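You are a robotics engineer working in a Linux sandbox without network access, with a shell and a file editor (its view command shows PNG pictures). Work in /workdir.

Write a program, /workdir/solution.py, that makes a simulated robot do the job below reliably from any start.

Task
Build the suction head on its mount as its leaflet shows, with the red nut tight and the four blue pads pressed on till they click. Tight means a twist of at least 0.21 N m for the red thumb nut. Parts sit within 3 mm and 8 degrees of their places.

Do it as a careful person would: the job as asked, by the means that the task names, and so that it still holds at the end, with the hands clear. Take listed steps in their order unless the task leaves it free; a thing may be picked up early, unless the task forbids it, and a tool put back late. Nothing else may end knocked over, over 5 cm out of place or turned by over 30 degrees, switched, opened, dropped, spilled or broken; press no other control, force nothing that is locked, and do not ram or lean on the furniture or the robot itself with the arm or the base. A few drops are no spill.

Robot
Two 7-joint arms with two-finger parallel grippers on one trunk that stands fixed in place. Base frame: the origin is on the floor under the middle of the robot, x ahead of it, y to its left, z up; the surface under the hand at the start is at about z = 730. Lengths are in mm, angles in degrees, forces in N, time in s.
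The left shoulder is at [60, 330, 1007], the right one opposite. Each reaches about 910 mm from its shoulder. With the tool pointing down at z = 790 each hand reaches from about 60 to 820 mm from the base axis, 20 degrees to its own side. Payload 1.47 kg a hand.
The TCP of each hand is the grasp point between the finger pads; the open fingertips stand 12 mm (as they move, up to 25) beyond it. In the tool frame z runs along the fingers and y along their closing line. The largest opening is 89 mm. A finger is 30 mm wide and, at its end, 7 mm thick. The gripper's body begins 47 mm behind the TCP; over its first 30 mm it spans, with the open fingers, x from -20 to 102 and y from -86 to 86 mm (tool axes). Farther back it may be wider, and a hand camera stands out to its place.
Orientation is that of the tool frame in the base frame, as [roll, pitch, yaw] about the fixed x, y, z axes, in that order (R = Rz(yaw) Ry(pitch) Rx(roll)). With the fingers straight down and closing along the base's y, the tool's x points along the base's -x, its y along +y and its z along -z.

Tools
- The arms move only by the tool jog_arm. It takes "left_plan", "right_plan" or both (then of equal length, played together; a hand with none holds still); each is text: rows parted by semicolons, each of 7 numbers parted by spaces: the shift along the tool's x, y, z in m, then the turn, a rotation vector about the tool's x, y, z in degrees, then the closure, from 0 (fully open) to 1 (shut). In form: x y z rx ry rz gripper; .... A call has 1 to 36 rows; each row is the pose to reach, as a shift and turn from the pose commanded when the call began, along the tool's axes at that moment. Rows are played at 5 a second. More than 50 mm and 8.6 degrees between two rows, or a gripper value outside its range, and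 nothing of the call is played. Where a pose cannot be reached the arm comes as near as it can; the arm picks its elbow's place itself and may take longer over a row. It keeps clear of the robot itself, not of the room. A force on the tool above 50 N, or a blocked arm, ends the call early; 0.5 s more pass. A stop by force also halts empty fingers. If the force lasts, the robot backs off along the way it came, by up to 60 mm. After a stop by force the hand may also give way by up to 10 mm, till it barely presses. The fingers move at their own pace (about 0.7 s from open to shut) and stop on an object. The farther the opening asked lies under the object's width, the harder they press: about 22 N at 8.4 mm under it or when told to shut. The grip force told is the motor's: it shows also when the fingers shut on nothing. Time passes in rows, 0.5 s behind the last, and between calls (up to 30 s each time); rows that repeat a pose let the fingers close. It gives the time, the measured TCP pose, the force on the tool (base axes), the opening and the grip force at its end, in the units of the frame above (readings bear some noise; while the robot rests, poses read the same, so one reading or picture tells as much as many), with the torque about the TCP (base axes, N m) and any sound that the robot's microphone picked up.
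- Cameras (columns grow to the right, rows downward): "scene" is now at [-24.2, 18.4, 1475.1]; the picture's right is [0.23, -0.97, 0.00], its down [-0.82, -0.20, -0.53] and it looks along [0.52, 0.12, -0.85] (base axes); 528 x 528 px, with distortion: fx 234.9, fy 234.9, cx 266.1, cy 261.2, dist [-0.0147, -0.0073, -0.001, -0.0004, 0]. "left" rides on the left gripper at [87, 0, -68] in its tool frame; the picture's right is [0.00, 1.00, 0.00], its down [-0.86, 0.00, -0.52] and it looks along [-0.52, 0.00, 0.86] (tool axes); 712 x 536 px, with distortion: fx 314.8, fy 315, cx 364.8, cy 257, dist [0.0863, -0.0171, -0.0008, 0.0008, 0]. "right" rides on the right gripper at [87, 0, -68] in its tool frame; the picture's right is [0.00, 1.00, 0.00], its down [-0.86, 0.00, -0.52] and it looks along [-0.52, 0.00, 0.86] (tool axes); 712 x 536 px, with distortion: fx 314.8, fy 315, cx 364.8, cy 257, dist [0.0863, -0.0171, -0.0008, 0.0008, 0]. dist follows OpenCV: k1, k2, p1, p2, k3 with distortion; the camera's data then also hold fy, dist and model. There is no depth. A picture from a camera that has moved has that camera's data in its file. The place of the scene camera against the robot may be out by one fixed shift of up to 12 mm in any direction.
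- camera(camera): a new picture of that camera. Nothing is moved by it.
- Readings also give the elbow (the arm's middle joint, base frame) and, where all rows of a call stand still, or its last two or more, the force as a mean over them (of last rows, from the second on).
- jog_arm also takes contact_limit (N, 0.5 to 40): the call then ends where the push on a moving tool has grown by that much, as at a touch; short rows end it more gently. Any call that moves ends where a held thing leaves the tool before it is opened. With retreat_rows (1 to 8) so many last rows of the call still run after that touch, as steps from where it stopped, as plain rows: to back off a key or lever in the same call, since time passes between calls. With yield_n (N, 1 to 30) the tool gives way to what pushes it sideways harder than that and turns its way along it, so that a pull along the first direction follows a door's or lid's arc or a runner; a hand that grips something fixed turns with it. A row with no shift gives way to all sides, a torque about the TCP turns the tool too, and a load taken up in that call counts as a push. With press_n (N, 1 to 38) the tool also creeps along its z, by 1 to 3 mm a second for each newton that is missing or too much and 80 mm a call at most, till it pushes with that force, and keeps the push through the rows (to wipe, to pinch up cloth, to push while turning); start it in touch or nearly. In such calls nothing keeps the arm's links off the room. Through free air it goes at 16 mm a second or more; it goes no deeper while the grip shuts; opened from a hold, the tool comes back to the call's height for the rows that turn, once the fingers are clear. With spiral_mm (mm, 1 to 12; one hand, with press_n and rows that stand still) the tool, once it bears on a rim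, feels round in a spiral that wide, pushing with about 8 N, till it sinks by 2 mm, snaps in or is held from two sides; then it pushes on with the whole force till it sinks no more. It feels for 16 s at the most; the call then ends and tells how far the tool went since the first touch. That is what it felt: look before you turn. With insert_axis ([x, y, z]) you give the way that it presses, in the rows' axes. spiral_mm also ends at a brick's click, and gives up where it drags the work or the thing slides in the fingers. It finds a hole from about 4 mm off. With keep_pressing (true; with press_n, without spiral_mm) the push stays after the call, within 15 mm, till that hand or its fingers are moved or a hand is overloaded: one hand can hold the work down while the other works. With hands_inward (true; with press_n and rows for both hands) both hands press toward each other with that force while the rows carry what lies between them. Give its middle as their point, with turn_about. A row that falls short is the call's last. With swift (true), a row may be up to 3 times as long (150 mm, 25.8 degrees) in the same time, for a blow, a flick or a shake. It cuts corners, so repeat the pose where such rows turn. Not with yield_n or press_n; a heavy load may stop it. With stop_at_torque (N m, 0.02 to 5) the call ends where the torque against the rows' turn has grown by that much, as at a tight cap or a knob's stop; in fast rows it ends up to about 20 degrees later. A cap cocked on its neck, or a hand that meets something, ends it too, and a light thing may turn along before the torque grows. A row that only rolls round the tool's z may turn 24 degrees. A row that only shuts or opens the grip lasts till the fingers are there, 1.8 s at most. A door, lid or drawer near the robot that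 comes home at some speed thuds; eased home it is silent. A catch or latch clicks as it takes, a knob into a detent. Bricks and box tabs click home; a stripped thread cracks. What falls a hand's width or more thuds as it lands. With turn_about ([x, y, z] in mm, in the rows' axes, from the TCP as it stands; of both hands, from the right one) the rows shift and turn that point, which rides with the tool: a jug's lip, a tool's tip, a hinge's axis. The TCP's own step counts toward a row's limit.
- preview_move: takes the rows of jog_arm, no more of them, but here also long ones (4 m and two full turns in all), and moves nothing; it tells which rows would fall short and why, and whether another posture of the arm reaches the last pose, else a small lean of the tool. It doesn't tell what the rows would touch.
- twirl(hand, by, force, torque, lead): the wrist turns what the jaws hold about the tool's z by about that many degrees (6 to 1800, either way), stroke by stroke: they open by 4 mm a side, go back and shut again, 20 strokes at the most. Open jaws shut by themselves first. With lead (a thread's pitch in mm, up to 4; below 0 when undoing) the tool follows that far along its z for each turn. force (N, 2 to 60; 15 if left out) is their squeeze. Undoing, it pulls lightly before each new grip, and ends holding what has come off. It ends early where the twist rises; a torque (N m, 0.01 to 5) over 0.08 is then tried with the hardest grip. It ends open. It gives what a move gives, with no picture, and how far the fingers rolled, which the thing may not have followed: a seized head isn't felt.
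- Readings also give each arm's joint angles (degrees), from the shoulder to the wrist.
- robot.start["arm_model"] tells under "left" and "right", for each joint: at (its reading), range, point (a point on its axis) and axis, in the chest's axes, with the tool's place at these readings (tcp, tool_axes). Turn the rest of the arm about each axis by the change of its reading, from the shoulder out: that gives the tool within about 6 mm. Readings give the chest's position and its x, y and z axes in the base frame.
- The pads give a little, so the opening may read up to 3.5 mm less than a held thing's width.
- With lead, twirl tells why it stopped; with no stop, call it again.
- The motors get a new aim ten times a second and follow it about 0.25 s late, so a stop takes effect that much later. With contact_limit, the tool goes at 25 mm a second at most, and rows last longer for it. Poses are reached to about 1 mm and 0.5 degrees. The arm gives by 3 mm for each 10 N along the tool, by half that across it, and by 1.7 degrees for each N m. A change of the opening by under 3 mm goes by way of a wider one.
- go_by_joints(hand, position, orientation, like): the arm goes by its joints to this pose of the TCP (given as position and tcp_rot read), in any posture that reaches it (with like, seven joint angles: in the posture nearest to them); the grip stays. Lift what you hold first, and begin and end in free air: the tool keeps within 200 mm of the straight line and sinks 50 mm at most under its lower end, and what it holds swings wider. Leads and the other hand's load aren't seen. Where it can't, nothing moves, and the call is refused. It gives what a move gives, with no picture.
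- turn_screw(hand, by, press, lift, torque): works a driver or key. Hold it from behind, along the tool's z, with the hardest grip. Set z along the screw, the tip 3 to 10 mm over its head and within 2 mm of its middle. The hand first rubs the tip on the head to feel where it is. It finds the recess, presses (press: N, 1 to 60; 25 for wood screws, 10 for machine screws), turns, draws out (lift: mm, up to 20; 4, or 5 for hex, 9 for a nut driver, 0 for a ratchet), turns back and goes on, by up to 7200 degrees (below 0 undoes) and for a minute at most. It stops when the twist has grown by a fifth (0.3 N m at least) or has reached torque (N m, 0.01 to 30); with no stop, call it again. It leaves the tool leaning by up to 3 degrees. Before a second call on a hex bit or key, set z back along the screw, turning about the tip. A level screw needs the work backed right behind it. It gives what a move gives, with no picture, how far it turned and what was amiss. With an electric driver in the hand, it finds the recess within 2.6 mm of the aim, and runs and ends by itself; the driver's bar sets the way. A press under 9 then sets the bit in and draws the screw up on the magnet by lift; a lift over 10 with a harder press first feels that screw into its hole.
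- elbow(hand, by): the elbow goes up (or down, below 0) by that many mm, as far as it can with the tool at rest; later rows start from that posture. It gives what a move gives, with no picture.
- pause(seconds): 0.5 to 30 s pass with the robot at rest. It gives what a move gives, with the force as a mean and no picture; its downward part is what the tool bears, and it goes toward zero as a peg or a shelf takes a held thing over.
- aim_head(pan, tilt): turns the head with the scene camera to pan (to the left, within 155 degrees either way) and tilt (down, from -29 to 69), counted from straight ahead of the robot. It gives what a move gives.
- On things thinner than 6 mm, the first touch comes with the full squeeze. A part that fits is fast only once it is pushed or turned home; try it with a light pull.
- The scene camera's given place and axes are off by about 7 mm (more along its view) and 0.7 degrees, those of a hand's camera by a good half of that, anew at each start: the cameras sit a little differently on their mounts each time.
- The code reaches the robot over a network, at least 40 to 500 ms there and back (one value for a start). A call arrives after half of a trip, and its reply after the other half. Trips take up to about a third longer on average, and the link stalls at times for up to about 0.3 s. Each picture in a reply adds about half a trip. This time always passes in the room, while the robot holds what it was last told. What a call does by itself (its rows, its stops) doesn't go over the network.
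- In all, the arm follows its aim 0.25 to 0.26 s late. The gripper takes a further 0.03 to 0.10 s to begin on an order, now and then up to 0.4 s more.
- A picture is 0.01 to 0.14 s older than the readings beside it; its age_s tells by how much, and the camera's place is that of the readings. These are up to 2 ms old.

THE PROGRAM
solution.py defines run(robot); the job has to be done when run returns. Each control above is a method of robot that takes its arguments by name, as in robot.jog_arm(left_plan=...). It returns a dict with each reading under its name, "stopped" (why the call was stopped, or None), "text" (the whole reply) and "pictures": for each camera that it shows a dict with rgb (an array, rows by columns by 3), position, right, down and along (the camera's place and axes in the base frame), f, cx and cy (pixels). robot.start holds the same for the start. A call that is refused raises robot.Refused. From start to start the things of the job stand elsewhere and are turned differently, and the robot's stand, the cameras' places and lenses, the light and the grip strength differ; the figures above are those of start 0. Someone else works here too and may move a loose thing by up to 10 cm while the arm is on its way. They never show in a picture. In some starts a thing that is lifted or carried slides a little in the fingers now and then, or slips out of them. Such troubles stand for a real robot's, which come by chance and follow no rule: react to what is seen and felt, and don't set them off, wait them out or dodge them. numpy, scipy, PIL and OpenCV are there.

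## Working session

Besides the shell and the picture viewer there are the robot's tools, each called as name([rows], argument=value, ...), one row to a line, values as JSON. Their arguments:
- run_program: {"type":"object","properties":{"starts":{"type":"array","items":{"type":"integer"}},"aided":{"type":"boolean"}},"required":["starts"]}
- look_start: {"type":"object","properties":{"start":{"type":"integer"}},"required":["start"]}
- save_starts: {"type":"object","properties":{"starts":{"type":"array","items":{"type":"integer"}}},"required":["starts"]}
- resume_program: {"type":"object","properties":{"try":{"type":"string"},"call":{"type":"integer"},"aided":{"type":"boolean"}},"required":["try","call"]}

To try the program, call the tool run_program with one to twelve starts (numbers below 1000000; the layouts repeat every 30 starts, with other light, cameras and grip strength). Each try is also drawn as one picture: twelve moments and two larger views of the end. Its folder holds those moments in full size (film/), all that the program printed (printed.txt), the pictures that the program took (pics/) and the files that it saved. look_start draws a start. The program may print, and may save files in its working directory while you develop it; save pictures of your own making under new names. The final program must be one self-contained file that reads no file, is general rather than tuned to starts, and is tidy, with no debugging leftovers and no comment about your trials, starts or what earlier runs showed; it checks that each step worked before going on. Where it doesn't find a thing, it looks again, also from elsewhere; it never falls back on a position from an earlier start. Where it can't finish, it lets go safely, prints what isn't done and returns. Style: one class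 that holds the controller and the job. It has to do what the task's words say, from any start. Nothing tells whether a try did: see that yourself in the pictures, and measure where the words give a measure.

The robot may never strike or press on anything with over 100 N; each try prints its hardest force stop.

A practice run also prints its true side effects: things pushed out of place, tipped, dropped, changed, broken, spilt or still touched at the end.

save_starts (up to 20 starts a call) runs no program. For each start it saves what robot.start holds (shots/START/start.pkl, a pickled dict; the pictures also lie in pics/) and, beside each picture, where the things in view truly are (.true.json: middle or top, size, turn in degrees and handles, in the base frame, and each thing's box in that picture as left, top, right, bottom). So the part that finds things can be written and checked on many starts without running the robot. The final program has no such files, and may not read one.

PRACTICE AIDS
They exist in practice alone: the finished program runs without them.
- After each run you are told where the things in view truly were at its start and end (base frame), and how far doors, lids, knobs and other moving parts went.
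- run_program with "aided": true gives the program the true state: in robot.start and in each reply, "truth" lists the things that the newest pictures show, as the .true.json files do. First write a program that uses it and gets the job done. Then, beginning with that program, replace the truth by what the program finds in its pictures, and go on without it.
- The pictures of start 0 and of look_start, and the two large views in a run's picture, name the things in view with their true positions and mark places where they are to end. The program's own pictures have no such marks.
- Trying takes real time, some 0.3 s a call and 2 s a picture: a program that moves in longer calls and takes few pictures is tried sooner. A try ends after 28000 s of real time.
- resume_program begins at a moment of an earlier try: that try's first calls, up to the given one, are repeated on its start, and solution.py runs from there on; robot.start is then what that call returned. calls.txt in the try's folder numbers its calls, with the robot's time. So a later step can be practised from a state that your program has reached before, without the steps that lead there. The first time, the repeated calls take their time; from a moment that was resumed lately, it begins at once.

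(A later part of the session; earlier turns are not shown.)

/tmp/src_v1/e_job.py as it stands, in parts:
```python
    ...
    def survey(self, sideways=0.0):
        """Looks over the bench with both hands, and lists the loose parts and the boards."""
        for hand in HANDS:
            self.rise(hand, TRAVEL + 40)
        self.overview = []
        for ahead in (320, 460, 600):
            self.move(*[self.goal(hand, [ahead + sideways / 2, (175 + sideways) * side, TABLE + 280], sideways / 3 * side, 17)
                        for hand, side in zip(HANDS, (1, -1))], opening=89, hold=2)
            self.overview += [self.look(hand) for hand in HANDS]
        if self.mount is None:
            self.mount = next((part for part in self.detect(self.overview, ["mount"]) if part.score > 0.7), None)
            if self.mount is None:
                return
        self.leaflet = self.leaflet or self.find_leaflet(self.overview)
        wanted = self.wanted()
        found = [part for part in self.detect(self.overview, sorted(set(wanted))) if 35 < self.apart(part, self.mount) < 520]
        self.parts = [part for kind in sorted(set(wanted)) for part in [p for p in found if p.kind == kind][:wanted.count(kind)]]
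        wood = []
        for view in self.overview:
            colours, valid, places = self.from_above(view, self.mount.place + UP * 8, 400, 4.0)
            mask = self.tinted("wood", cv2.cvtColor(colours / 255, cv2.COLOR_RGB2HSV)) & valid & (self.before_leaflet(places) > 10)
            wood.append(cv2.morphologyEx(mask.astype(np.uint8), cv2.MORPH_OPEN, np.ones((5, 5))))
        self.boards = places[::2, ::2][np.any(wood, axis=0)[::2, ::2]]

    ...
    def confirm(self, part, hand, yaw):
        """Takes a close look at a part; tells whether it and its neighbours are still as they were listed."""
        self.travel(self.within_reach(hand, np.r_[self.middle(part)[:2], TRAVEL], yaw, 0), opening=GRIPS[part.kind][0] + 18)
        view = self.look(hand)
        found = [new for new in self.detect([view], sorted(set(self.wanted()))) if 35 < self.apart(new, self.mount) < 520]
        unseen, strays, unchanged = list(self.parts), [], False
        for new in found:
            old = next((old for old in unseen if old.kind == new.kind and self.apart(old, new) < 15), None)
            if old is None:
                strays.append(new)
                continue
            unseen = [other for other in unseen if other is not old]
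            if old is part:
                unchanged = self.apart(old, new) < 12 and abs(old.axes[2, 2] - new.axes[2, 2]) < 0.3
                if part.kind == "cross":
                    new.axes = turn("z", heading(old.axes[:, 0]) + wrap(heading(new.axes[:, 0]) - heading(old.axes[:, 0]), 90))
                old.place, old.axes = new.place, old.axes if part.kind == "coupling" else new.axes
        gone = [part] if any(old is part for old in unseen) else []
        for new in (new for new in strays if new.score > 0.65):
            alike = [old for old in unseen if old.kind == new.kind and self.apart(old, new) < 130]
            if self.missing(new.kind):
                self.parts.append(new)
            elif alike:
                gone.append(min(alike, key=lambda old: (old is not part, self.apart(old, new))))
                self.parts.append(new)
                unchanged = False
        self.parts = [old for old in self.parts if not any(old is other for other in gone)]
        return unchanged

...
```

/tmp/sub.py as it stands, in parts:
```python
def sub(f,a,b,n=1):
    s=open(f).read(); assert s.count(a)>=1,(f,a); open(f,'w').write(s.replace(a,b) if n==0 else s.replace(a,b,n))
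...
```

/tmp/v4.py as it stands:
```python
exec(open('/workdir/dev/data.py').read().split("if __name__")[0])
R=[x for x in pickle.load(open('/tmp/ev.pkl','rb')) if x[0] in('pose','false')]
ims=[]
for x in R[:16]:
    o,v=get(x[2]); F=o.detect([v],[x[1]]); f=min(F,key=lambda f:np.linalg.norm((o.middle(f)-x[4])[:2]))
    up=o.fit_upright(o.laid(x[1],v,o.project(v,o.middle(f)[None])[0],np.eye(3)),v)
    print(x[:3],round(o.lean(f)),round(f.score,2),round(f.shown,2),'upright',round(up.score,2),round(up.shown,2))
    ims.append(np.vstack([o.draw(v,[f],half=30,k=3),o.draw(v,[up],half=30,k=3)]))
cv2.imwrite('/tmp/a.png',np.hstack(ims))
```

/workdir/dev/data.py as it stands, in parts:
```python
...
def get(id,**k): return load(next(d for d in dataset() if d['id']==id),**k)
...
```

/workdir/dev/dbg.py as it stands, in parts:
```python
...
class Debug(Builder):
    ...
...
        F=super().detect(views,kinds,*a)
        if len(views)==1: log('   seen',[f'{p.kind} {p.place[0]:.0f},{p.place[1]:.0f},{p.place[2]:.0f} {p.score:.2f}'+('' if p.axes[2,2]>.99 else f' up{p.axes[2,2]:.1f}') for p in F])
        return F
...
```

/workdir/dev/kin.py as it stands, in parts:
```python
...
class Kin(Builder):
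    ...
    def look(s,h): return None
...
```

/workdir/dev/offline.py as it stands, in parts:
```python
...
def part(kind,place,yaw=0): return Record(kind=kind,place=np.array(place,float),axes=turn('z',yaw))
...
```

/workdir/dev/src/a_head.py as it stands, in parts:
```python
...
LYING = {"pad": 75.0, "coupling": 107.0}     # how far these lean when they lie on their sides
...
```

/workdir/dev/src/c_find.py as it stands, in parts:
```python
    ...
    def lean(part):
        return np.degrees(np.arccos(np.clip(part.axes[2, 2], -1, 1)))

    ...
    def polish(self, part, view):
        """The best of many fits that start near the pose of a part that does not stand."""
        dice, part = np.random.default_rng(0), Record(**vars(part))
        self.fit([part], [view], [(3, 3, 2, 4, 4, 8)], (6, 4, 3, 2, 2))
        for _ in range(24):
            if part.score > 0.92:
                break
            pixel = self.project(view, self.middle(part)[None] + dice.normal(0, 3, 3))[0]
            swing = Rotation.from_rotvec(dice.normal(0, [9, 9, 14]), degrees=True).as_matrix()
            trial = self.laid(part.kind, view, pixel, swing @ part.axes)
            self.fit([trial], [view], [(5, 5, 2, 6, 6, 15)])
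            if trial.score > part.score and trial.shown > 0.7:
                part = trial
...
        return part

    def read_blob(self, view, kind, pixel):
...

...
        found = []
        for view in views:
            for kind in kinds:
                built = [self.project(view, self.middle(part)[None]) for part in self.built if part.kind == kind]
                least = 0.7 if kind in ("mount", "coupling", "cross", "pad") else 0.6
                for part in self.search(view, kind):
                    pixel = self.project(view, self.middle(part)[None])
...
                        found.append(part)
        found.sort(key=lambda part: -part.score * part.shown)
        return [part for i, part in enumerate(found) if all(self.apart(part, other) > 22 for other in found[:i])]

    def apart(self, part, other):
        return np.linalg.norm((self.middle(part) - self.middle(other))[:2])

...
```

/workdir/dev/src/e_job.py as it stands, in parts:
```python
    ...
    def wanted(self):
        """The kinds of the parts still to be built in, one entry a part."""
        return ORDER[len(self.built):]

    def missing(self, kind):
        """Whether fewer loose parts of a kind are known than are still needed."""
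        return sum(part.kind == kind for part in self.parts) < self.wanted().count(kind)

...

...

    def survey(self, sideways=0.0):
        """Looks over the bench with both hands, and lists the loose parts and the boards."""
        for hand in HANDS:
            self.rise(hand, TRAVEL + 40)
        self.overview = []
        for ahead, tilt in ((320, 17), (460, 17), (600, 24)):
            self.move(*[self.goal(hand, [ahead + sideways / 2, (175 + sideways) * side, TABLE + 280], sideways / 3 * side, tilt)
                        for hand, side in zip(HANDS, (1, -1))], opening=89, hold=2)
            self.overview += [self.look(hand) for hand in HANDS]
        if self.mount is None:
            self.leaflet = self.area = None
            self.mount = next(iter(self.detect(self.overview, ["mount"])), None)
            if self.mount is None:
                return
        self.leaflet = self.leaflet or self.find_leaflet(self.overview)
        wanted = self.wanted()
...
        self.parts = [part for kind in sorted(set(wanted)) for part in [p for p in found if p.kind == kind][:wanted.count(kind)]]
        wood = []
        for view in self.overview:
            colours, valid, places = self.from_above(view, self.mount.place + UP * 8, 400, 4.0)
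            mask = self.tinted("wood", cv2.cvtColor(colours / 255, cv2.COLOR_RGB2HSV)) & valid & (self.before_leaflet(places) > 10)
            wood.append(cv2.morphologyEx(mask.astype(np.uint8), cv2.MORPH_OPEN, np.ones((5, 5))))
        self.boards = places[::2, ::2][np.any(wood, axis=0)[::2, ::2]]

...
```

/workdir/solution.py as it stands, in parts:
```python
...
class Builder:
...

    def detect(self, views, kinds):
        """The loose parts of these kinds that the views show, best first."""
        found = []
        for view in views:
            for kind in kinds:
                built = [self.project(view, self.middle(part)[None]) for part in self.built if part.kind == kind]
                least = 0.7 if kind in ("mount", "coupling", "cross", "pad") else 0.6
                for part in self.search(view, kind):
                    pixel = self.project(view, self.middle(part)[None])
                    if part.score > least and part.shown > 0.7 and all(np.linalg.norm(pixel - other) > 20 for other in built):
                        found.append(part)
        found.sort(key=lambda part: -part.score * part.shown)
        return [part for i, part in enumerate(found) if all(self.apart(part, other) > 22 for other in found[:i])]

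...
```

View /tmp/a.png

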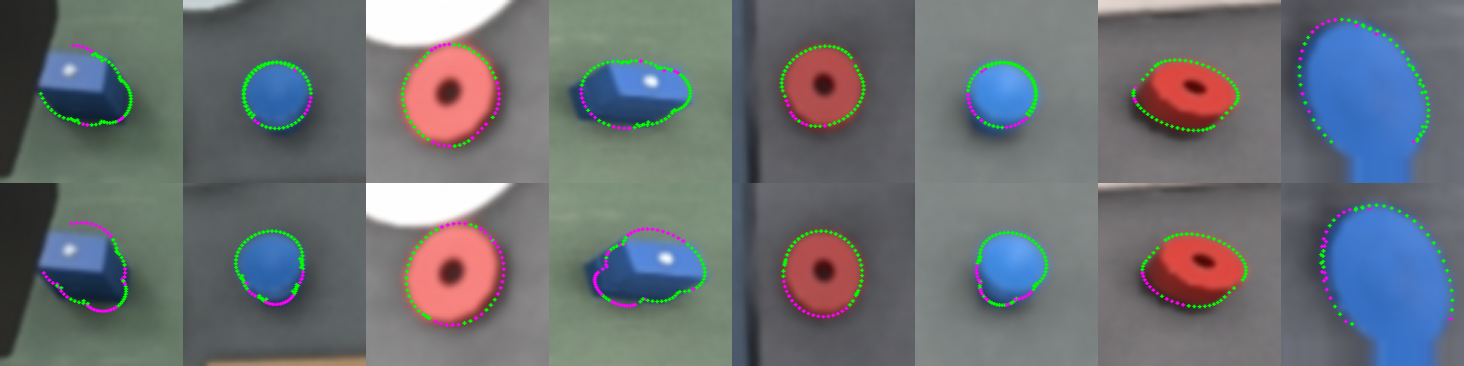

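```bash
cd /workdir; cat > /tmp/e9.py <<'E'
exec(open('/tmp/sub.py').read())
sub(C,'''        part.score -= 0.12
        return part
''','''        # So free a fit flatters, and more so in a pose that the part cannot keep by itself.
        part.score -= 0.12 + min(0.1, abs(self.lean(part) - LYING.get(part.kind, 90)) / 250)
        return part
''')
sub(C,'''    def detect(self, views, kinds):
        """The loose parts of these kinds that the views show, best first."""''','''    def detect(self, views, kinds, vague=()):
        """The loose parts of these kinds that the views show, best first. Of the vague kinds, poorer fits will do."""''')
sub(C,'''                least = 0.7 if kind in ("mount", "coupling", "cross", "pad") else 0.6
''','''                least = 0.7 if kind in ("mount", "coupling", "cross", "pad") else 0.6
''')
sub(C,'''                    if part.score > least and part.shown > 0.7 and all(np.linalg.norm(pixel - other) > 20 for other in built):
''','''                    good = part.score > least - 0.1 * (kind in vague and self.lean(part) > 5) and part.shown > 0.7
                    if good and all(np.linalg.norm(pixel - other) > 20 for other in built):
''')
sub(J,'''        found = [part for part in self.detect(self.overview, sorted(set(wanted))) if 35 < self.apart(part, self.mount) < 520]
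''','''        found = self.loose_parts(self.overview, [kind for kind in wanted if sideways and self.missing(kind)])
''')
sub(J,'''    def survey(self''','''    def loose_parts(self, views, vague):
        """The parts still to be built in that the views show on the bench."""
        return [part for part in self.detect(views, sorted(set(self.wanted())), vague) if 35 < self.apart(part, self.mount) < 520]

    def survey(self''')
sub(J,'''        view = self.look(hand)
        found = [new for new in self.detect([view], sorted(set(self.wanted()))) if 35 < self.apart(new, self.mount) < 520]
''','''        found = self.loose_parts([self.look(hand)], [part.kind] * (self.lean(part) > 5))
''')
E
python3 /tmp/e9.py; sed -i 's/def detect(s,views,kinds):/def detect(s,views,kinds,*a):/; s/super().detect(views,kinds)/super().detect(views,kinds,*a)/' dev/dbg.py
sed -i 's/\[part.kind\] \* (self.lean(part) > 5)/[part.kind] if self.lean(part) > 5 else []/' dev/src/e_job.py
python3 /tmp/v4.py; timeout 500 python3 dev/kin.py 5 19 2>&1 | tail; python3 dev/mk.py dev/dbg.py dev/drop.py
```

```text
('false', 'pad', '017_start44:9') 0 0.99 1.0 upright 0.99 1.0
('pose', 'pad', 's9:right') 0 0.79 1.0 upright 0.79 1.0
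('pose', 'nut', 's127:right') 0 0.62 1.0 upright 0.58 1.0
('false', 'pad', 's136:right') 75 0.71 1.0 upright 0.51 1.0
('pose', 'nut', 's144:left') 0 0.71 1.0 upright 0.71 1.0
('pose', 'pad', 's150:left') 0 0.78 1.0 upright 0.74 1.0
('pose', 'nut', 's156:left') 0 0.84 1.0 upright 0.82 1.0
('pose', 'pad', 's159:left') 180 0.76 0.87 upright 0.76 0.87
5 5.5s cou:l/t16 >470,113 cou:l sea:l fil:l sle:l/t16 sea:l cro:r/t16 nut:l pad:l pad:l pad:r pad:l [OK]
19 9.0s cou:r sea:r fil:l sle:l sea:l pad:r >580,98 pad:r >490,83 cro:r nut:r pad:r pad:l pad:l pad:r/t-30 >313,-150 pad:r/t-15 >325,-157 pad:r [OK]
1375 lines
```

run_program(starts=[240,258,260,261,264,265], aided=true)

```text
start 240: the program ran to its end; ended at 2172 s after 493 calls; force stops 0; side effects: sh pad1 is still touched; picture: runs/025_start240/film.png
truly, at the start (base frame, mm): black coupling middle [557.0, 247.0, 773.0], turned -83.0 degrees; orange seal middle [322.0, 311.0, 748.0], turned -93.0 degrees; orange seal middle [316.0, 221.0, 748.0], turned -93.0 degrees; white filter middle [430.0, 331.0, 745.0], turned 166.0 degrees; green filter sleeve middle [587.0, 113.0, 745.0], turned -97.0 degrees; silver cross middle [531.0, -53.0, 741.0], turned 167.0 degrees; red thumb nut middle [413.0, 182.0, 737.0], turned 38.0 degrees; blue suction pad middle [564.0, 345.0, 743.0], turned 147.0 degrees; blue suction pad middle [419.0, 63.0, 743.0], turned -109.0 degrees; blue suction pad middle [403.0, 241.0, 743.0], turned -126.0 degrees; blue suction pad middle [276.0, 42.0, 743.0], turned 165.0 degrees; pad board middle [360.0, -7.0, 737.0], turned -90.0 degrees; seal board middle [319.0, 266.0, 741.0], turned -93.0 degrees; yellow limit sensor middle [350.0, -250.0, 743.0],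 turned -84.0 degrees; white scale bar middle [430.0, -292.0, 737.0], turned -88.0 degrees; black holder ring middle [488.0, 497.0, 740.0], turned 90.0 degrees
truly, at the end (base frame, mm): black coupling middle [495.0, 128.0, 785.0], turned 180.0 degrees; orange seal middle [495.0, 128.0, 764.0], turned -126.0 degrees; orange seal middle [496.0, 129.0, 799.0], turned 132.0 degrees; green filter sleeve middle [496.0, 128.0, 782.0], turned -70.0 degrees; silver cross middle [495.0, 128.0, 813.0], turned 174.0 degrees; red thumb nut middle [467.0, 140.0, 821.0], turned 86.0 degrees; blue suction pad middle [564.0, 345.0, 743.0], turned 147.0 degrees; blue suction pad middle [403.0, 242.0, 743.0], turned -123.0 degrees; blue suction pad middle [276.0, 42.0, 743.0], turned 165.0 degrees; dock sign middle [335.0, 540.0, 757.0], turned -90.0 degrees; black thumb nut middle [410.0, 502.0, 737.0], turned 90.0 degrees; black holder ring middle [488.0, 497.0, 740.0], turned 90.0 degrees; black thumb nut middle [410.0, 577.0, 737.0], turned 90.0 degrees; slide rail middle [373.0, -576.0, 737.0], turned -89.0 degrees; sign foot middle [335.0, 540.0, 739.0], turned -90.0 degrees; black grip middle [345.0, -397.0, 743.0], turned 90.0 degrees
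## t126 step0 Setback: TEST dropped coupling at [ 12.  19. 160.]
## t261 step1 Setback: TEST dropped seal at [-21.  11. 161.]
## t388 step2 Setback: TEST dropped filter at [-49. 152. 159.]
## t636 step6 Setback: TEST dropped nut at [-88.  62. 159.]
## t1116 step6 Setback: the nut did not get tight
## t1549 step6 Setback: the nut did not get tight
## t1992 step6 Setback: the nut did not get tight
## t2062 step6 Setback: the nut did not get tight
## t2069 step6 Setback: the fingers met something on the way to the nut
## t2076 step6 Setback: the fingers met something on the way to the nut
## t2083 step6 Setback: the fingers met something on the way to the nut
## t2090 step6 Setback: the fingers met something on the way to the nut
## t2099 step6 Setback: the fingers met something on the way to the nut
## t2106 step6 Setback: the fingers met something on the way to the nut
## t2112 step6 Setback: the fingers met something on the way to the nut
## t2121 step6 Setback: the fingers met something on the way to the nut
## t2127 step6 Setback: the fingers met something on the way to the nut
## t2134 step6 Setback: the fingers met something on the way to the nut
## t2142 step6 Setback: the fingers met something on the way to the nut
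## t2149 step6 Setback: the fingers met something on the way to the nut
## t2157 step6 Setback: the fingers met something on the way to the nut
## t2163 step6 Setback: the fingers met something on the way to the nut
## t2172 step6 Not done: nut, pad, pad, pad, pad

start 258: the program ran to its end; ended at 1080 s after 454 calls; force stops 0; side effects: none; picture: runs/025_start258/film.png
truly, at the start (base frame, mm): black coupling middle [583.0, 91.0, 773.0], turned -111.0 degrees; orange seal middle [326.0, 123.0, 748.0], turned -90.0 degrees; orange seal middle [325.0, 33.0, 748.0], turned -90.0 degrees; white filter middle [339.0, 224.0, 745.0], turned -180.0 degrees; green filter sleeve middle [426.0, 72.0, 745.0], turned 81.0 degrees; silver cross middle [485.0, -335.0, 741.0], turned -177.0 degrees; red thumb nut middle [429.0, 4.0, 737.0], turned -104.0 degrees; blue suction pad middle [435.0, -160.0, 743.0], turned -61.0 degrees; blue suction pad middle [582.0, -206.0, 743.0], turned 120.0 degrees; blue suction pad middle [288.0, -134.0, 743.0], turned -54.0 degrees; blue suction pad middle [327.0, -63.0, 743.0], turned 145.0 degrees; pad board middle [360.0, -207.0, 737.0], turned -90.0 degrees; black thumb nut middle [410.0, 302.0, 737.0], turned 90.0 degrees; black holder ring middle [488.0, 297.0, 740.0], turned 90.0 degrees; dock sign middle [335.0, 340.0, 757.0], turned -90.0 degrees; seal board middle [325.0, 78.0, 741.0], turned -90.0 degrees
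truly, at the end (base frame, mm): black coupling middle [495.0, -72.0, 785.0], turned 180.0 degrees; orange seal middle [495.0, -72.0, 799.0], turned -150.0 degrees; orange seal middle [495.0, -72.0, 764.0], turned 66.0 degrees; green filter sleeve middle [494.0, -72.0, 782.0], turned 68.0 degrees; silver cross middle [495.0, -72.0, 813.0], turned -90.0 degrees; red thumb nut middle [651.0, 47.0, 746.0], turned 45.0 degrees; blue suction pad middle [435.0, -160.0, 743.0], turned -61.0 degrees; blue suction pad middle [582.0, -206.0, 743.0], turned 120.0 degrees; blue suction pad middle [288.0, -134.0, 743.0], turned -54.0 degrees; blue suction pad middle [309.0, -59.0, 743.0], turned 116.0 degrees; blue limit sensor middle [350.0, -524.0, 743.0], turned -96.0 degrees; white scale bar middle [430.0, -492.0, 737.0], turned -88.0 degrees; yellow limit sensor middle [350.0, -450.0, 743.0], turned -84.0 degrees; dock beam middle [360.0, 602.0, 747.0], turned -90.0 degrees; black grip middle [345.0, -597.0, 743.0], turned 90.0 degrees; black thumb nut middle [410.0, 377.0, 737.0], turned 90.0 degrees
## t119 step0 Setback: TEST dropped coupling at [ 49.  93. 158.]
## t211 step1 Setback: TEST dropped seal at [-72.  44. 161.]
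## t395 step3 Setback: TEST dropped sleeve at [-56. 120. 161.]
## t563 step5 Setback: TEST dropped cross at [ -10. -262.  160.]
## t652 step6 Setback: TEST dropped nut at [-26.  56. 158.]
## t661 step6 Setback: the nut cannot be gripped where it is
## t686 step6 Setback: the nut cannot be gripped where it is
## t709 step6 Setback: the nut cannot be gripped where it is
## t732 step6 Setback: the nut cannot be gripped where it is
## t758 step6 Setback: the nut cannot be gripped where it is
## t783 step6 Setback: the nut cannot be gripped where it is
## t808 step6 Setback: the nut cannot be gripped where it is
## t836 step6 Setback: the nut cannot be gripped where it is
## t862 step6 Setback: the nut cannot be gripped where it is
## t886 step6 Setback: the nut cannot be gripped where it is
## t910 step6 Setback: the nut cannot be gripped where it is
## t933 step6 Setback: the nut cannot be gripped where it is
## t957 step6 Setback: the nut cannot be gripped where it is
## t982 step6 Setback: the nut cannot be gripped where it is
## t1004 step6 Setback: the nut cannot be gripped where it is
## t1029 step6 Setback: the nut cannot be gripped where it is
## t1055 step6 Setback: the nut cannot be gripped where it is
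## t1080 step6 Not done: nut, pad, pad, pad, pad

start 260: the program ran to its end; ended at 1128 s after 475 calls; force stops 0; side effects: none; picture: runs/025_start260/film.png
truly, at the start (base frame, mm): black coupling middle [330.0, 52.0, 773.0], turned -173.0 degrees; orange seal middle [356.0, 231.0, 748.0], turned -81.0 degrees; orange seal middle [370.0, 142.0, 748.0], turned -81.0 degrees; white filter middle [564.0, 159.0, 745.0], turned -133.0 degrees; green filter sleeve middle [462.0, 269.0, 745.0], turned -76.0 degrees; silver cross middle [491.0, -232.0, 741.0], turned 90.0 degrees; red thumb nut middle [266.0, 235.0, 737.0], turned -127.0 degrees; blue suction pad middle [282.0, -288.0, 743.0], turned 45.0 degrees; blue suction pad middle [562.0, 5.0, 743.0], turned 51.0 degrees; blue suction pad middle [282.0, -23.0, 743.0], turned -98.0 degrees; blue suction pad middle [480.0, 131.0, 743.0], turned -134.0 degrees; black holder ring middle [488.0, 477.0, 740.0], turned 90.0 degrees; black holder ring middle [488.0, 397.0, 740.0], turned 90.0 degrees; black thumb nut middle [410.0, 477.0, 737.0], turned 90.0 degrees; black thumb nut middle [410.0, 402.0, 737.0], turned 90.0 degrees; dock sign middle [335.0, 440.0, 757.0], turned -90.0 degrees
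truly, at the end (base frame, mm): black coupling middle [495.0, 28.0, 785.0], turned 90.0 degrees; orange seal middle [496.0, 28.0, 799.0], turned -97.0 degrees; orange seal middle [496.0, 28.0, 764.0], turned 160.0 degrees; green filter sleeve middle [494.0, 27.0, 782.0], turned -120.0 degrees; silver cross middle [496.0, 28.0, 813.0], turned 90.0 degrees; red thumb nut middle [495.0, 28.0, 821.0], turned 147.0 degrees; blue suction pad middle [496.0, -26.0, 827.0], turned 60.0 degrees; blue suction pad middle [550.0, 28.0, 827.0], turned 106.0 degrees; blue suction pad middle [442.0, 29.0, 827.0], turned -71.0 degrees; blue suction pad middle [496.0, 82.0, 827.0], turned 160.0 degrees; dock sign middle [335.0, 440.0, 757.0], turned -90.0 degrees; black grip middle [345.0, -497.0, 743.0], turned 90.0 degrees; black thumb nut middle [410.0, 477.0, 737.0], turned 90.0 degrees; blue limit sensor middle [350.0, -424.0, 743.0], turned -96.0 degrees; black holder ring middle [488.0, 477.0, 740.0], turned 90.0 degrees; black thumb nut middle [410.0, 402.0, 737.0], turned 90.0 degrees
## t138 step0 Setback: TEST dropped coupling at [-55.   7. 162.]
## t228 step1 Setback: TEST dropped seal at [-21.  18. 159.]
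## t341 step1 Setback: the seal cannot be put on as it is held
## t490 step3 Setback: TEST dropped sleeve at [-33. 241. 161.]
## t903 step7 Setback: TEST dropped pad at [ -9. -24. 161.]
## t1128 step11 The suction head is built.

start 261: the program ran to its end; ended at 981 s after 402 calls; force stops 0; side effects: none; picture: runs/025_start261/film.png
truly, at the start (base frame, mm): black coupling middle [650.0, 75.0, 773.0], turned -101.0 degrees; orange seal middle [373.0, 205.0, 748.0], turned -89.0 degrees; orange seal middle [374.0, 115.0, 748.0], turned -89.0 degrees; white filter middle [569.0, 239.0, 745.0], turned -172.0 degrees; green filter sleeve middle [507.0, 62.0, 745.0], turned -153.0 degrees; silver cross middle [567.0, -232.0, 741.0], turned -78.0 degrees; red thumb nut middle [488.0, -73.0, 737.0], turned -141.0 degrees; blue suction pad middle [331.0, 45.0, 743.0], turned -92.0 degrees; blue suction pad middle [630.0, -68.0, 743.0], turned -163.0 degrees; blue suction pad middle [334.0, -229.0, 743.0], turned -62.0 degrees; blue suction pad middle [349.0, -119.0, 743.0], turned 16.0 degrees; black holder ring middle [538.0, 347.0, 740.0], turned 90.0 degrees; black holder ring middle [620.0, 347.0, 740.0], turned 90.0 degrees; black thumb nut middle [460.0, 352.0, 737.0], turned 90.0 degrees; black holder ring middle [538.0, 427.0, 740.0], turned 90.0 degrees; black holder ring middle [620.0, 427.0, 740.0], turned 90.0 degrees
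truly, at the end (base frame, mm): black coupling middle [545.0, -22.0, 785.0], turned -88.0 degrees; orange seal middle [546.0, -22.0, 799.0], turned -117.0 degrees; green filter sleeve middle [546.0, -22.0, 782.0], turned -162.0 degrees; silver cross middle [545.0, -22.0, 813.0], turned 1.0 degrees; red thumb nut middle [545.0, -22.0, 821.0], turned -83.0 degrees; blue suction pad middle [546.0, -76.0, 827.0], turned -75.0 degrees; blue suction pad middle [544.0, 32.0, 827.0], turned -56.0 degrees; blue suction pad middle [599.0, -21.0, 827.0], turned -46.0 degrees; blue suction pad middle [491.0, -23.0, 827.0], turned 17.0 degrees; blue limit sensor middle [400.0, -474.0, 743.0], turned -96.0 degrees; black grip middle [395.0, -547.0, 743.0], turned 90.0 degrees; dock sign middle [385.0, 390.0, 757.0], turned -90.0 degrees; yellow limit sensor middle [400.0, -400.0, 743.0], turned -84.0 degrees; black thumb nut middle [460.0, 427.0, 737.0], turned 90.0 degrees; white scale bar middle [480.0, -442.0, 737.0], turned -88.0 degrees; sign foot middle [385.0, 390.0, 739.0], turned -90.0 degrees
## t115 step0 Setback: TEST dropped coupling at [ 72.  92. 160.]
## t198 step1 Setback: TEST dropped seal at [-91.  72. 160.]
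## t280 step2 Setback: the fingers did not close on the filter
## t337 step2 Setback: TEST dropped filter at [ 12.  27. 160.]
## t416 step3 Setback: TEST dropped sleeve at [-27.  63. 159.]
## t562 step5 Setback: TEST dropped cross at [  7. -62. 160.]
## t981 step11 The suction head is built.

start 264: the program ran to its end; ended at 2607 s after 1215 calls; force stops 0; side effects: none; picture: runs/025_start264/film.png
truly, at the start (base frame, mm): black coupling middle [604.0, 141.0, 773.0], turned 102.0 degrees; orange seal middle [303.0, 270.0, 748.0], turned -78.0 degrees; orange seal middle [322.0, 182.0, 748.0], turned -78.0 degrees; white filter middle [518.0, 277.0, 745.0], turned -104.0 degrees; green filter sleeve middle [601.0, 42.0, 745.0], turned 136.0 degrees; silver cross middle [497.0, -152.0, 741.0], turned 73.0 degrees; red thumb nut middle [494.0, 347.0, 737.0], turned -81.0 degrees; blue suction pad middle [285.0, -85.0, 743.0], turned -65.0 degrees; blue suction pad middle [433.0, 150.0, 743.0], turned 20.0 degrees; blue suction pad middle [491.0, 155.0, 743.0], turned -71.0 degrees; blue suction pad middle [397.0, 55.0, 743.0], turned 167.0 degrees; black holder ring middle [488.0, 447.0, 740.0], turned 90.0 degrees; black thumb nut middle [410.0, 452.0, 737.0], turned 90.0 degrees; black holder ring middle [488.0, 527.0, 740.0], turned 90.0 degrees; dock sign middle [335.0, 490.0, 757.0], turned -90.0 degrees; black thumb nut middle [410.0, 527.0, 737.0], turned 90.0 degrees
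truly, at the end (base frame, mm): black coupling middle [495.0, 78.0, 785.0], turned -90.0 degrees; orange seal middle [495.0, 77.0, 799.0], turned 94.0 degrees; orange seal middle [495.0, 79.0, 764.0], turned -15.0 degrees; green filter sleeve middle [495.0, 79.0, 782.0], turned 150.0 degrees; silver cross middle [496.0, 78.0, 813.0], turned 90.0 degrees; red thumb nut middle [503.0, 111.0, 821.0], turned -108.0 degrees; blue suction pad middle [285.0, -85.0, 743.0], turned -65.0 degrees; blue suction pad middle [425.0, 233.0, 743.0], turned 27.0 degrees; blue suction pad middle [499.0, 248.0, 743.0], turned -46.0 degrees; blue suction pad middle [290.0, 99.0, 743.0], turned 161.0 degrees; yellow limit sensor middle [350.0, -300.0, 743.0], turned -84.0 degrees; seal board middle [310.0, 227.0, 741.0], turned -77.0 degrees; blue limit sensor middle [350.0, -374.0, 743.0], turned -96.0 degrees; white scale bar middle [430.0, -342.0, 737.0], turned -88.0 degrees; pad board middle [360.0, -57.0, 737.0], turned -90.0 degrees; black grip middle [345.0, -447.0, 743.0], turned 90.0 degrees
## t140 step0 Setback: TEST dropped coupling at [ 42.  23. 160.]
## t538 step1 Setback: the seal would not go onto its seat
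## t651 step2 Setback: TEST dropped filter at [ 19. 159. 159.]
## t842 step4 Setback: TEST dropped seal at [-176.  175.  160.]
## t1047 step5 Setback: TEST dropped cross at [   0. -157.  159.]
## t1139 step6 Setback: TEST dropped nut at [  2.  46. 158.]
## t1224 step6 Setback: no nut was found
## t1321 step6 Setback: no nut was found
## t1415 step6 Setback: no nut was found
## t1507 step6 Setback: no nut was found
## t1598 step6 Setback: no nut was found
## t1691 step6 Setback: no nut was found
## t1784 step6 Setback: no nut was found
## t1873 step6 Setback: no nut was found
## t1966 step6 Setback: no nut was found
## t2063 step6 Setback: no nut was found
## t2154 step6 Setback: no nut was found
## t2248 step6 Setback: no nut was found
## t2344 step6 Setback: no nut was found
## t2442 step6 Setback: no nut was found
## t2536 step6 Setback: no nut was found
## CRASH Traceback (most recent call last):
  File "solution.py", line 1372, in run
  File "solution.py", line 1270, in build
  File "solution.py", line 1348, in build_step
  File "solution.py", line 1218, in build_step
  File "solution.py", line 1071, in choose
  File "solution.py", line 857, in take_stock
  File "solution.py", line 1368, in survey
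  File "solution.py", line 1328, in survey
  File "solution.py", line 837, in survey
  File "solution.py", line 637, in look
  File "solution.py", line 1303, in call
    if s.last['t']>s.LIMIT: raise RuntimeError('too long')
RuntimeError: too long

start 265: the program ran to its end; ended at 1156 s after 481 calls; force stops 0; side effects: none; picture: runs/025_start265/film.png
truly, at the start (base frame, mm): black coupling middle [666.0, 183.0, 773.0], turned 40.0 degrees; orange seal middle [525.0, 140.0, 748.0], turned -127.0 degrees; orange seal middle [471.0, 68.0, 748.0], turned -127.0 degrees; white filter middle [502.0, -39.0, 745.0], turned 119.0 degrees; green filter sleeve middle [687.0, -52.0, 745.0], turned -66.0 degrees; silver cross middle [582.0, -303.0, 741.0], turned 78.0 degrees; red thumb nut middle [529.0, -108.0, 737.0], turned -147.0 degrees; blue suction pad middle [383.0, 135.0, 743.0], turned 90.0 degrees; blue suction pad middle [434.0, -52.0, 743.0], turned 67.0 degrees; blue suction pad middle [392.0, -183.0, 743.0], turned 109.0 degrees; blue suction pad middle [389.0, -259.0, 743.0], turned 10.0 degrees; pad board middle [460.0, -207.0, 737.0], turned -90.0 degrees; seal board middle [498.0, 104.0, 741.0], turned -127.0 degrees; dock sign middle [435.0, 340.0, 757.0], turned -90.0 degrees; black thumb nut middle [510.0, 302.0, 737.0], turned 90.0 degrees; sign foot middle [435.0, 340.0, 739.0], turned -90.0 degrees
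truly, at the end (base frame, mm): black coupling middle [595.0, -72.0, 785.0], turned 0.0 degrees; orange seal middle [595.0, -72.0, 799.0], turned -141.0 degrees; orange seal middle [596.0, -73.0, 764.0], turned -157.0 degrees; green filter sleeve middle [596.0, -73.0, 782.0], turned -62.0 degrees; silver cross middle [595.0, -72.0, 813.0], turned 89.0 degrees; red thumb nut middle [595.0, -72.0, 821.0], turned 165.0 degrees; blue suction pad middle [541.0, -71.0, 827.0], turned 89.0 degrees; blue suction pad middle [649.0, -72.0, 827.0], turned 79.0 degrees; blue suction pad middle [596.0, -18.0, 827.0], turned 107.0 degrees; blue suction pad middle [595.0, -126.0, 827.0], turned 129.0 degrees; blue limit sensor middle [450.0, -524.0, 743.0], turned -96.0 degrees; yellow limit sensor middle [450.0, -450.0, 743.0], turned -84.0 degrees; black grip middle [445.0, -597.0, 743.0], turned 90.0 degrees; dock beam middle [460.0, 602.0, 747.0], turned -90.0 degrees; dock sign middle [435.0, 340.0, 757.0], turned -90.0 degrees; beam rest middle [460.0, 602.0, 736.0], turned -90.0 degrees
## t131 step0 Setback: the coupling slipped out of the fingers
## t202 step0 Setback: TEST dropped coupling at [ 47. 148. 160.]
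## t366 step3 Setback: the sleeve slipped out of the fingers
## t785 step7 Setback: TEST dropped pad at [-152.   20.  159.]
## t870 step8 Setback: TEST dropped pad at [-172. -156.  159.]
## t1156 step11 The suction head is built.
```

```bash
cd /workdir; g(){ grep -v '^[0-9]' runs/$1/log.txt | grep -v '^   seen\|^CALIB' | cut -c1-220; }; g 025_start240 | awk '/dropped nut/{f=1} f' | head -60; echo ======; g 025_start258 | awk '/dropped nut/{f=1} f' | head -14;  echo =====; g 025_start264 | awk '/dropped coupling/{f=1} f' | grep -v '^    ' | head -50
```

```text
## t636 step6 Setback: TEST dropped nut at [-88.  62. 159.]
SURVEY mount [494.79 128.19 730.03] yaw 90.1 lean 0.0 s0.96 (array([658.24, 125.14, 730.02]), np.float64(2.0), (np.float64(-295.0), np.float64(175.0))) 367
    nut [273.58 150.95 730.  ] yaw -0.0 lean 0.0 s0.99 [([271.0, 151.0, 737.0], -107.0, 180)]
    pad [275.41  42.45 730.  ] yaw 0.0 lean 0.0 s0.99 [([276.0, 42.0, 743.0], 165.0, 0)]
    pad [402.56 241.89 730.  ] yaw -0.0 lean 0.0 s0.99 [([403.0, 242.0, 743.0], -123.0, 0)]
    pad [564.05 345.63 730.  ] yaw -0.0 lean 0.0 s0.97 [([564.0, 345.0, 743.0], 147.0, 0)]
STEP 6 nut t 645.5
CONFIRM True nut [273.58 150.95 730.  ] yaw -0.0 lean 0.0 s0.99 -> nut [271.15 152.35 729.99] yaw -0.0 lean 0.0 s0.99 [([271.0, 151.0, 737.0], -107.0, 180)] 4
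HOLD nut [-0.21 -0.   28.94] -> [-1.99  0.15 33.8 ] tilt -1.2 score 0.99 mid [492.2  125.95 861.17] [([493.0, 126.0, 866.0], -138.0, 180)]
INSERT nut True calls 6 rel [0.87 1.71 1.43] clicked False
## t1116 step6 Setback: the nut did not get tight
STEP 6 nut t 1119.7
## t1549 step6 Setback: the nut did not get tight
STEP 6 nut t 1552.2
## t1992 step6 Setback: the nut did not get tight
STEP 6 nut t 1994.9
## t2062 step6 Setback: the nut did not get tight
STEP 6 nut t 2064.3
## t2069 step6 Setback: the fingers met something on the way to the nut
STEP 6 nut t 2071.6
## t2076 step6 Setback: the fingers met something on the way to the nut
STEP 6 nut t 2078.5
## t2083 step6 Setback: the fingers met something on the way to the nut
STEP 6 nut t 2086.1
## t2090 step6 Setback: the fingers met something on the way to the nut
STEP 6 nut t 2093.4
## t2099 step6 Setback: the fingers met something on the way to the nut
STEP 6 nut t 2101.5
## t2106 step6 Setback: the fingers met something on the way to the nut
STEP 6 nut t 2108.6
## t2112 step6 Setback: the fingers met something on the way to the nut
STEP 6 nut t 2115.0
## t2121 step6 Setback: the fingers met something on the way to the nut
STEP 6 nut t 2123.8
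## t2127 step6 Setback: the fingers met something on the way to the nut
STEP 6 nut t 2130.2
## t2134 step6 Setback: the fingers met something on the way to the nut
STEP 6 nut t 2137.3
## t2142 step6 Setback: the fingers met something on the way to the nut
STEP 6 nut t 2144.8
## t2149 step6 Setback: the fingers met something on the way to the nut
STEP 6 nut t 2152.2
## t2157 step6 Setback: the fingers met something on the way to the nut
STEP 6 nut t 2159.8
## t2163 step6 Setback: the fingers met something on the way to the nut
## t2172 step6 Not done: nut, pad, pad, pad, pad
======
## t652 step6 Setback: TEST dropped nut at [-26.  56. 158.]
SURVEY mount [494.94 -71.65 729.94] yaw 90.1 lean 0.0 s0.95 (array([667.16, -72.98, 730.01]), np.float64(0.0), (np.float64(-285.0), np.float64(165.0))) 347
    nut [656.28  41.62 745.25] yaw -32.2 lean 90.9 s0.88 [([651.0, 47.0, 746.0], 45.0, 90)]
    pad [ 581.78 -205.28  730.  ] yaw 0.0 lean 0.0 s1.00 [([582.0, -206.0, 743.0], 120.0, 0)]
    pad [ 435.1 -160.1  730. ] yaw 0.0 lean 0.0 s1.00 [([435.0, -160.0, 743.0], -61.0, 0)]
    pad [ 287.71 -134.02  730.  ] yaw 0.0 lean 0.0 s0.98 [([288.0, -134.0, 743.0], -54.0, 0)]
    pad [321.18 -60.84 740.16] yaw -117.5 lean 72.8 s0.78 [([309.0, -59.0, 743.0], 116.0, 71)]
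STEP 6 nut t 660.6
## t661 step6 Setback: the nut cannot be gripped where it is
SURVEY mount [494.94 -71.65 729.94] yaw 90.1 lean 0.0 s0.95 (array([667.16, -72.98, 730.01]), np.float64(0.0), (np.float64(-285.0), np.float64(165.0))) 354
    nut [656.22  41.56 745.13] yaw -31.7 lean 91.3 s0.85 [([651.0, 47.0, 746.0], 45.0, 90)]
    pad [ 287.83 -134.26  730.  ] yaw 0.0 lean 0.0 s1.00 [([288.0, -134.0, 743.0], -54.0, 0)]
    pad [ 581.85 -205.53  730.  ] yaw 0.0 lean 0.0 s1.00 [([582.0, -206.0, 743.0], 120.0, 0)]
    pad [ 435.39 -160.03  730.  ] yaw 0.0 lean 0.0 s0.99 [([435.0, -160.0, 743.0], -61.0, 0)]
=====
## t140 step0 Setback: TEST dropped coupling at [ 42.  23. 160.]
SURVEY mount [494.98  78.3  730.01] yaw 90.0 lean 0.0 s0.97 (array([687.08,  82.71, 730.01]), np.float64(-2.0), (np.float64(-250.0), np.float64(190.0))) 235
STEP 0 coupling t 151.2
CONFIRM True pad [397.63  55.52 730.  ] yaw 0.0 lean 0.0 s0.98 -> pad [397.02  55.04 730.  ] yaw -0.0 lean 0.0 s0.98 [([397.0, 55.0, 743.0], 167.0, 0)] 11
HOLD pad [ 1.17 -0.   36.4 ] -> [ 0.92 -0.94 36.27] tilt 0.3 score 0.87 mid [399.29  55.62 867.24] [([399.0, 55.0, 867.0], 166.0, 3)]
SETDOWN pad [289.6  98.8 730. ] yaw -5.0 lean 0.0 s-1.00
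CONFIRM True coupling [614.17 128.65 760.74] yaw -161.8 lean 109.5 s0.86 -> coupling [613.09 128.51 760.8 ] yaw -161.4 lean 110.0 s0.86 [([653.0, 142.0, 748.0], 114.0, 110)] 11
HOLD coupling [-6.92  0.    8.71] -> [-5.23  0.12  7.01] tilt 124.0 score 0.88 mid [613.63 127.9  877.07] [([643.0, 138.0, 864.0], 113.0, 110)]
SETDOWN coupling [570.78 196.19 756.46] yaw 59.8 lean 64.1 s-1.00
CONFIRM False coupling [570.78 196.19 756.46] yaw 59.8 lean 64.1 s-1.00 -> coupling [570.78 196.19 756.46] yaw 59.8 lean 64.1 s-1.00 [([593.0, 285.0, 748.0], -106.0, 110)] 10
SURVEY mount [494.98  78.3  730.01] yaw 90.0 lean 0.0 s0.97 (array([687.08,  82.71, 730.01]), np.float64(-2.0), (np.float64(-250.0), np.float64(190.0))) 242
CONFIRM True coupling [556.46 268.46 761.4 ] yaw -156.2 lean 110.7 s0.82 -> coupling [555.22 267.48 761.14] yaw -153.2 lean 110.6 s0.82 [([593.0, 285.0, 748.0], -106.0, 110)] 11
HOLD coupling [-9.43 -0.   10.8 ] -> [-7.73 -0.22  9.29] tilt 112.4 score 0.77 mid [564.55 271.48 878.47] [([592.0, 284.0, 865.0], -113.0, 113)]
SETDOWN coupling [420.79 269.51 753.46] yaw -76.2 lean 52.4 s-1.00
CONFIRM False coupling [420.79 269.51 753.46] yaw -76.2 lean 52.4 s-1.00 -> coupling [420.79 269.51 753.46] yaw -76.2 lean 52.4 s-1.00 [([413.0, 286.0, 773.0], -85.0, 0)] 11
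CONFIRM True coupling [413.27 286.24 730.  ] yaw -0.0 lean 0.0 s0.93 -> coupling [413.1  286.48 730.  ] yaw -0.0 lean 0.0 s0.93 [([413.0, 286.0, 773.0], -85.0, 0)] 11
HOLD coupling [-0.72 -0.   86.6 ] -> [-1.73 -0.08 87.3 ] tilt 4.7 score 0.82 mid [494.31  80.02 811.46] [([494.0, 80.0, 846.0], -90.0, 0)]
INSERT coupling True calls 3 rel [ 0.99 -0.11  0.95] clicked False
INSPECT -0.4 coupling [495.24  78.01 741.62] yaw 90.0 lean 0.0 s0.98 want [494.98  78.3  742.  ] [([495.0, 78.0, 785.0], -90.0, 0)]
STEP 1 seal t 372.0
CONFIRM True seal [321.3  182.79 745.8 ] yaw 0.0 lean 0.0 s1.00 -> seal [321.52 182.38 745.81] yaw -0.0 lean 0.0 s1.00 [([322.0, 182.0, 748.0], -78.0, 0)] 10
HOLD seal [-0.18 -0.   19.89] -> [ 1.41 -0.1  15.83] tilt 1.0 score 0.95 mid [497.42  79.04 877.97] [([498.0, 79.0, 879.0], -15.0, 2)]
INSERT seal False calls 14 rel [ 0.89 -0.83 59.47] clicked False
HOLD seal [ 1.41 -0.1  15.83] -> [ 1.97 -0.22 15.17] tilt 0.5 score 0.95 mid [497.11  78.06 877.43] [([497.0, 78.0, 878.0], -15.0, 2)]
INSERT seal False calls 26 rel [-1.27  0.4  59.63] clicked False
HOLD seal [ 1.97 -0.22 15.17] -> [ 2.18 -0.18 14.92] tilt 0.2 score 0.96 mid [498.57  77.61 877.67] [([499.0, 77.0, 878.0], -15.0, 2)]
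INSERT seal False calls 41 rel [ 2.29 -0.74 58.88] clicked False
## t538 step1 Setback: the seal would not go onto its seat
HOLD seal [ 2.18 -0.18 14.92] -> [ 2.43 -0.12 14.66] tilt 0.1 score 0.96 mid [496.07  76.58 877.33] [([496.0, 77.0, 877.0], -15.0, 1)]
SETDOWN seal [425.62 248.69 730.  ] yaw 75.0 lean 0.0 s-1.00
SURVEY mount [494.98  78.3  730.01] yaw 90.0 lean 0.0 s0.97 (array([687.08,  82.71, 730.01]), np.float64(-2.0), (np.float64(-250.0), np.float64(190.0))) 308
STEP 1 seal t 567.9
CONFIRM True seal [425.5  248.74 730.  ] yaw 75.0 lean 0.0 s1.00 -> seal [425.31 248.4  730.  ] yaw 75.0 lean 0.0 s1.00 [([425.0, 248.0, 732.0], 0.0, 0)] 10
HOLD seal [-0.26 -0.   24.2 ] -> [-0.35 -0.1  23.77] tilt -0.3 score 0.91 mid [495.06  79.82 867.43] [([495.0, 80.0, 867.0], -15.0, 0)]
INSERT seal True calls 4 rel [-0.64  1.36  0.63] clicked False
INSPECT 2.1 seal [495.03  78.83 763.87] yaw 90.0 lean 0.0 s0.86 want [494.98  78.3  761.8 ] [([494.0, 79.0, 764.0], -15.0, 0)]
STEP 2 filter t 628.8
CONFIRM True filter [518.26 277.87 730.  ] yaw -0.0 lean 0.0 s0.93 -> filter [517.91 277.88 730.  ] yaw -0.0 lean 0.0 s0.93 [([518.0, 277.0, 745.0], -104.0, 0)] 9
## t651 step2 Setback: TEST dropped filter at [ 19. 159. 159.]
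SURVEY mount [494.98  78.3  730.01] yaw 90.0 lean 0.0 s0.97 (array([687.08,  82.71, 730.01]), np.float64(-2.0), (np.float64(-250.0), np.float64(190.0))) 305
STEP 2 filter t 662.1
CONFIRM True filter [574.1  238.72 751.99] yaw -169.5 lean 93.6 s0.83 -> filter [576.22 238.57 752.34] yaw -174.2 lean 90.1 s0.83 [([591.0, 241.0, 752.0], -81.0, 90)] 9
HOLD filter [-10.63   0.     5.15] -> [-12.3   -0.16   7.27] tilt -45.1 score 0.98 mid [554.97 234.81 875.59] [([555.0, 234.0, 878.0], -80.0, 90)]
SETDOWN filter [546.08 247.4  730.  ] yaw 119.8 lean 0.0 s-1.00
CONFIRM True filter [546.08 247.4  730.  ] yaw 119.8 lean 0.0 s-1.00 -> filter [546.41 245.07 730.  ] yaw 119.8 lean 0.0 s-1.00 [([547.0, 245.0, 745.0], -178.0, 0)] 9
HOLD filter [-0.49  0.   35.9 ] -> [ 0.45 -0.1  35.59] tilt -0.0 score 0.92 mid [494.94  76.34 871.61] [([495.0, 76.0, 871.0], 168.0, 1)]
INSERT filter True calls 6 rel [-0.64  0.2   0.71] clicked False
INSPECT 0.8 filter [494.27  79.15 767.55] yaw 90.0 lean 0.0 s0.91 want [494.98  78.3  766.7 ] [([494.0, 79.0, 782.0], 167.0, 0)]
STEP 3 sleeve t 770.0
CONFIRM True sleeve [600.98  41.94 730.  ] yaw -0.0 lean 0.0 s0.98 -> sleeve [601.05  41.55 730.  ] yaw -0.0 lean 0.0 s0.98 [([601.0, 42.0, 745.0], 136.0, 0)] 8
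```

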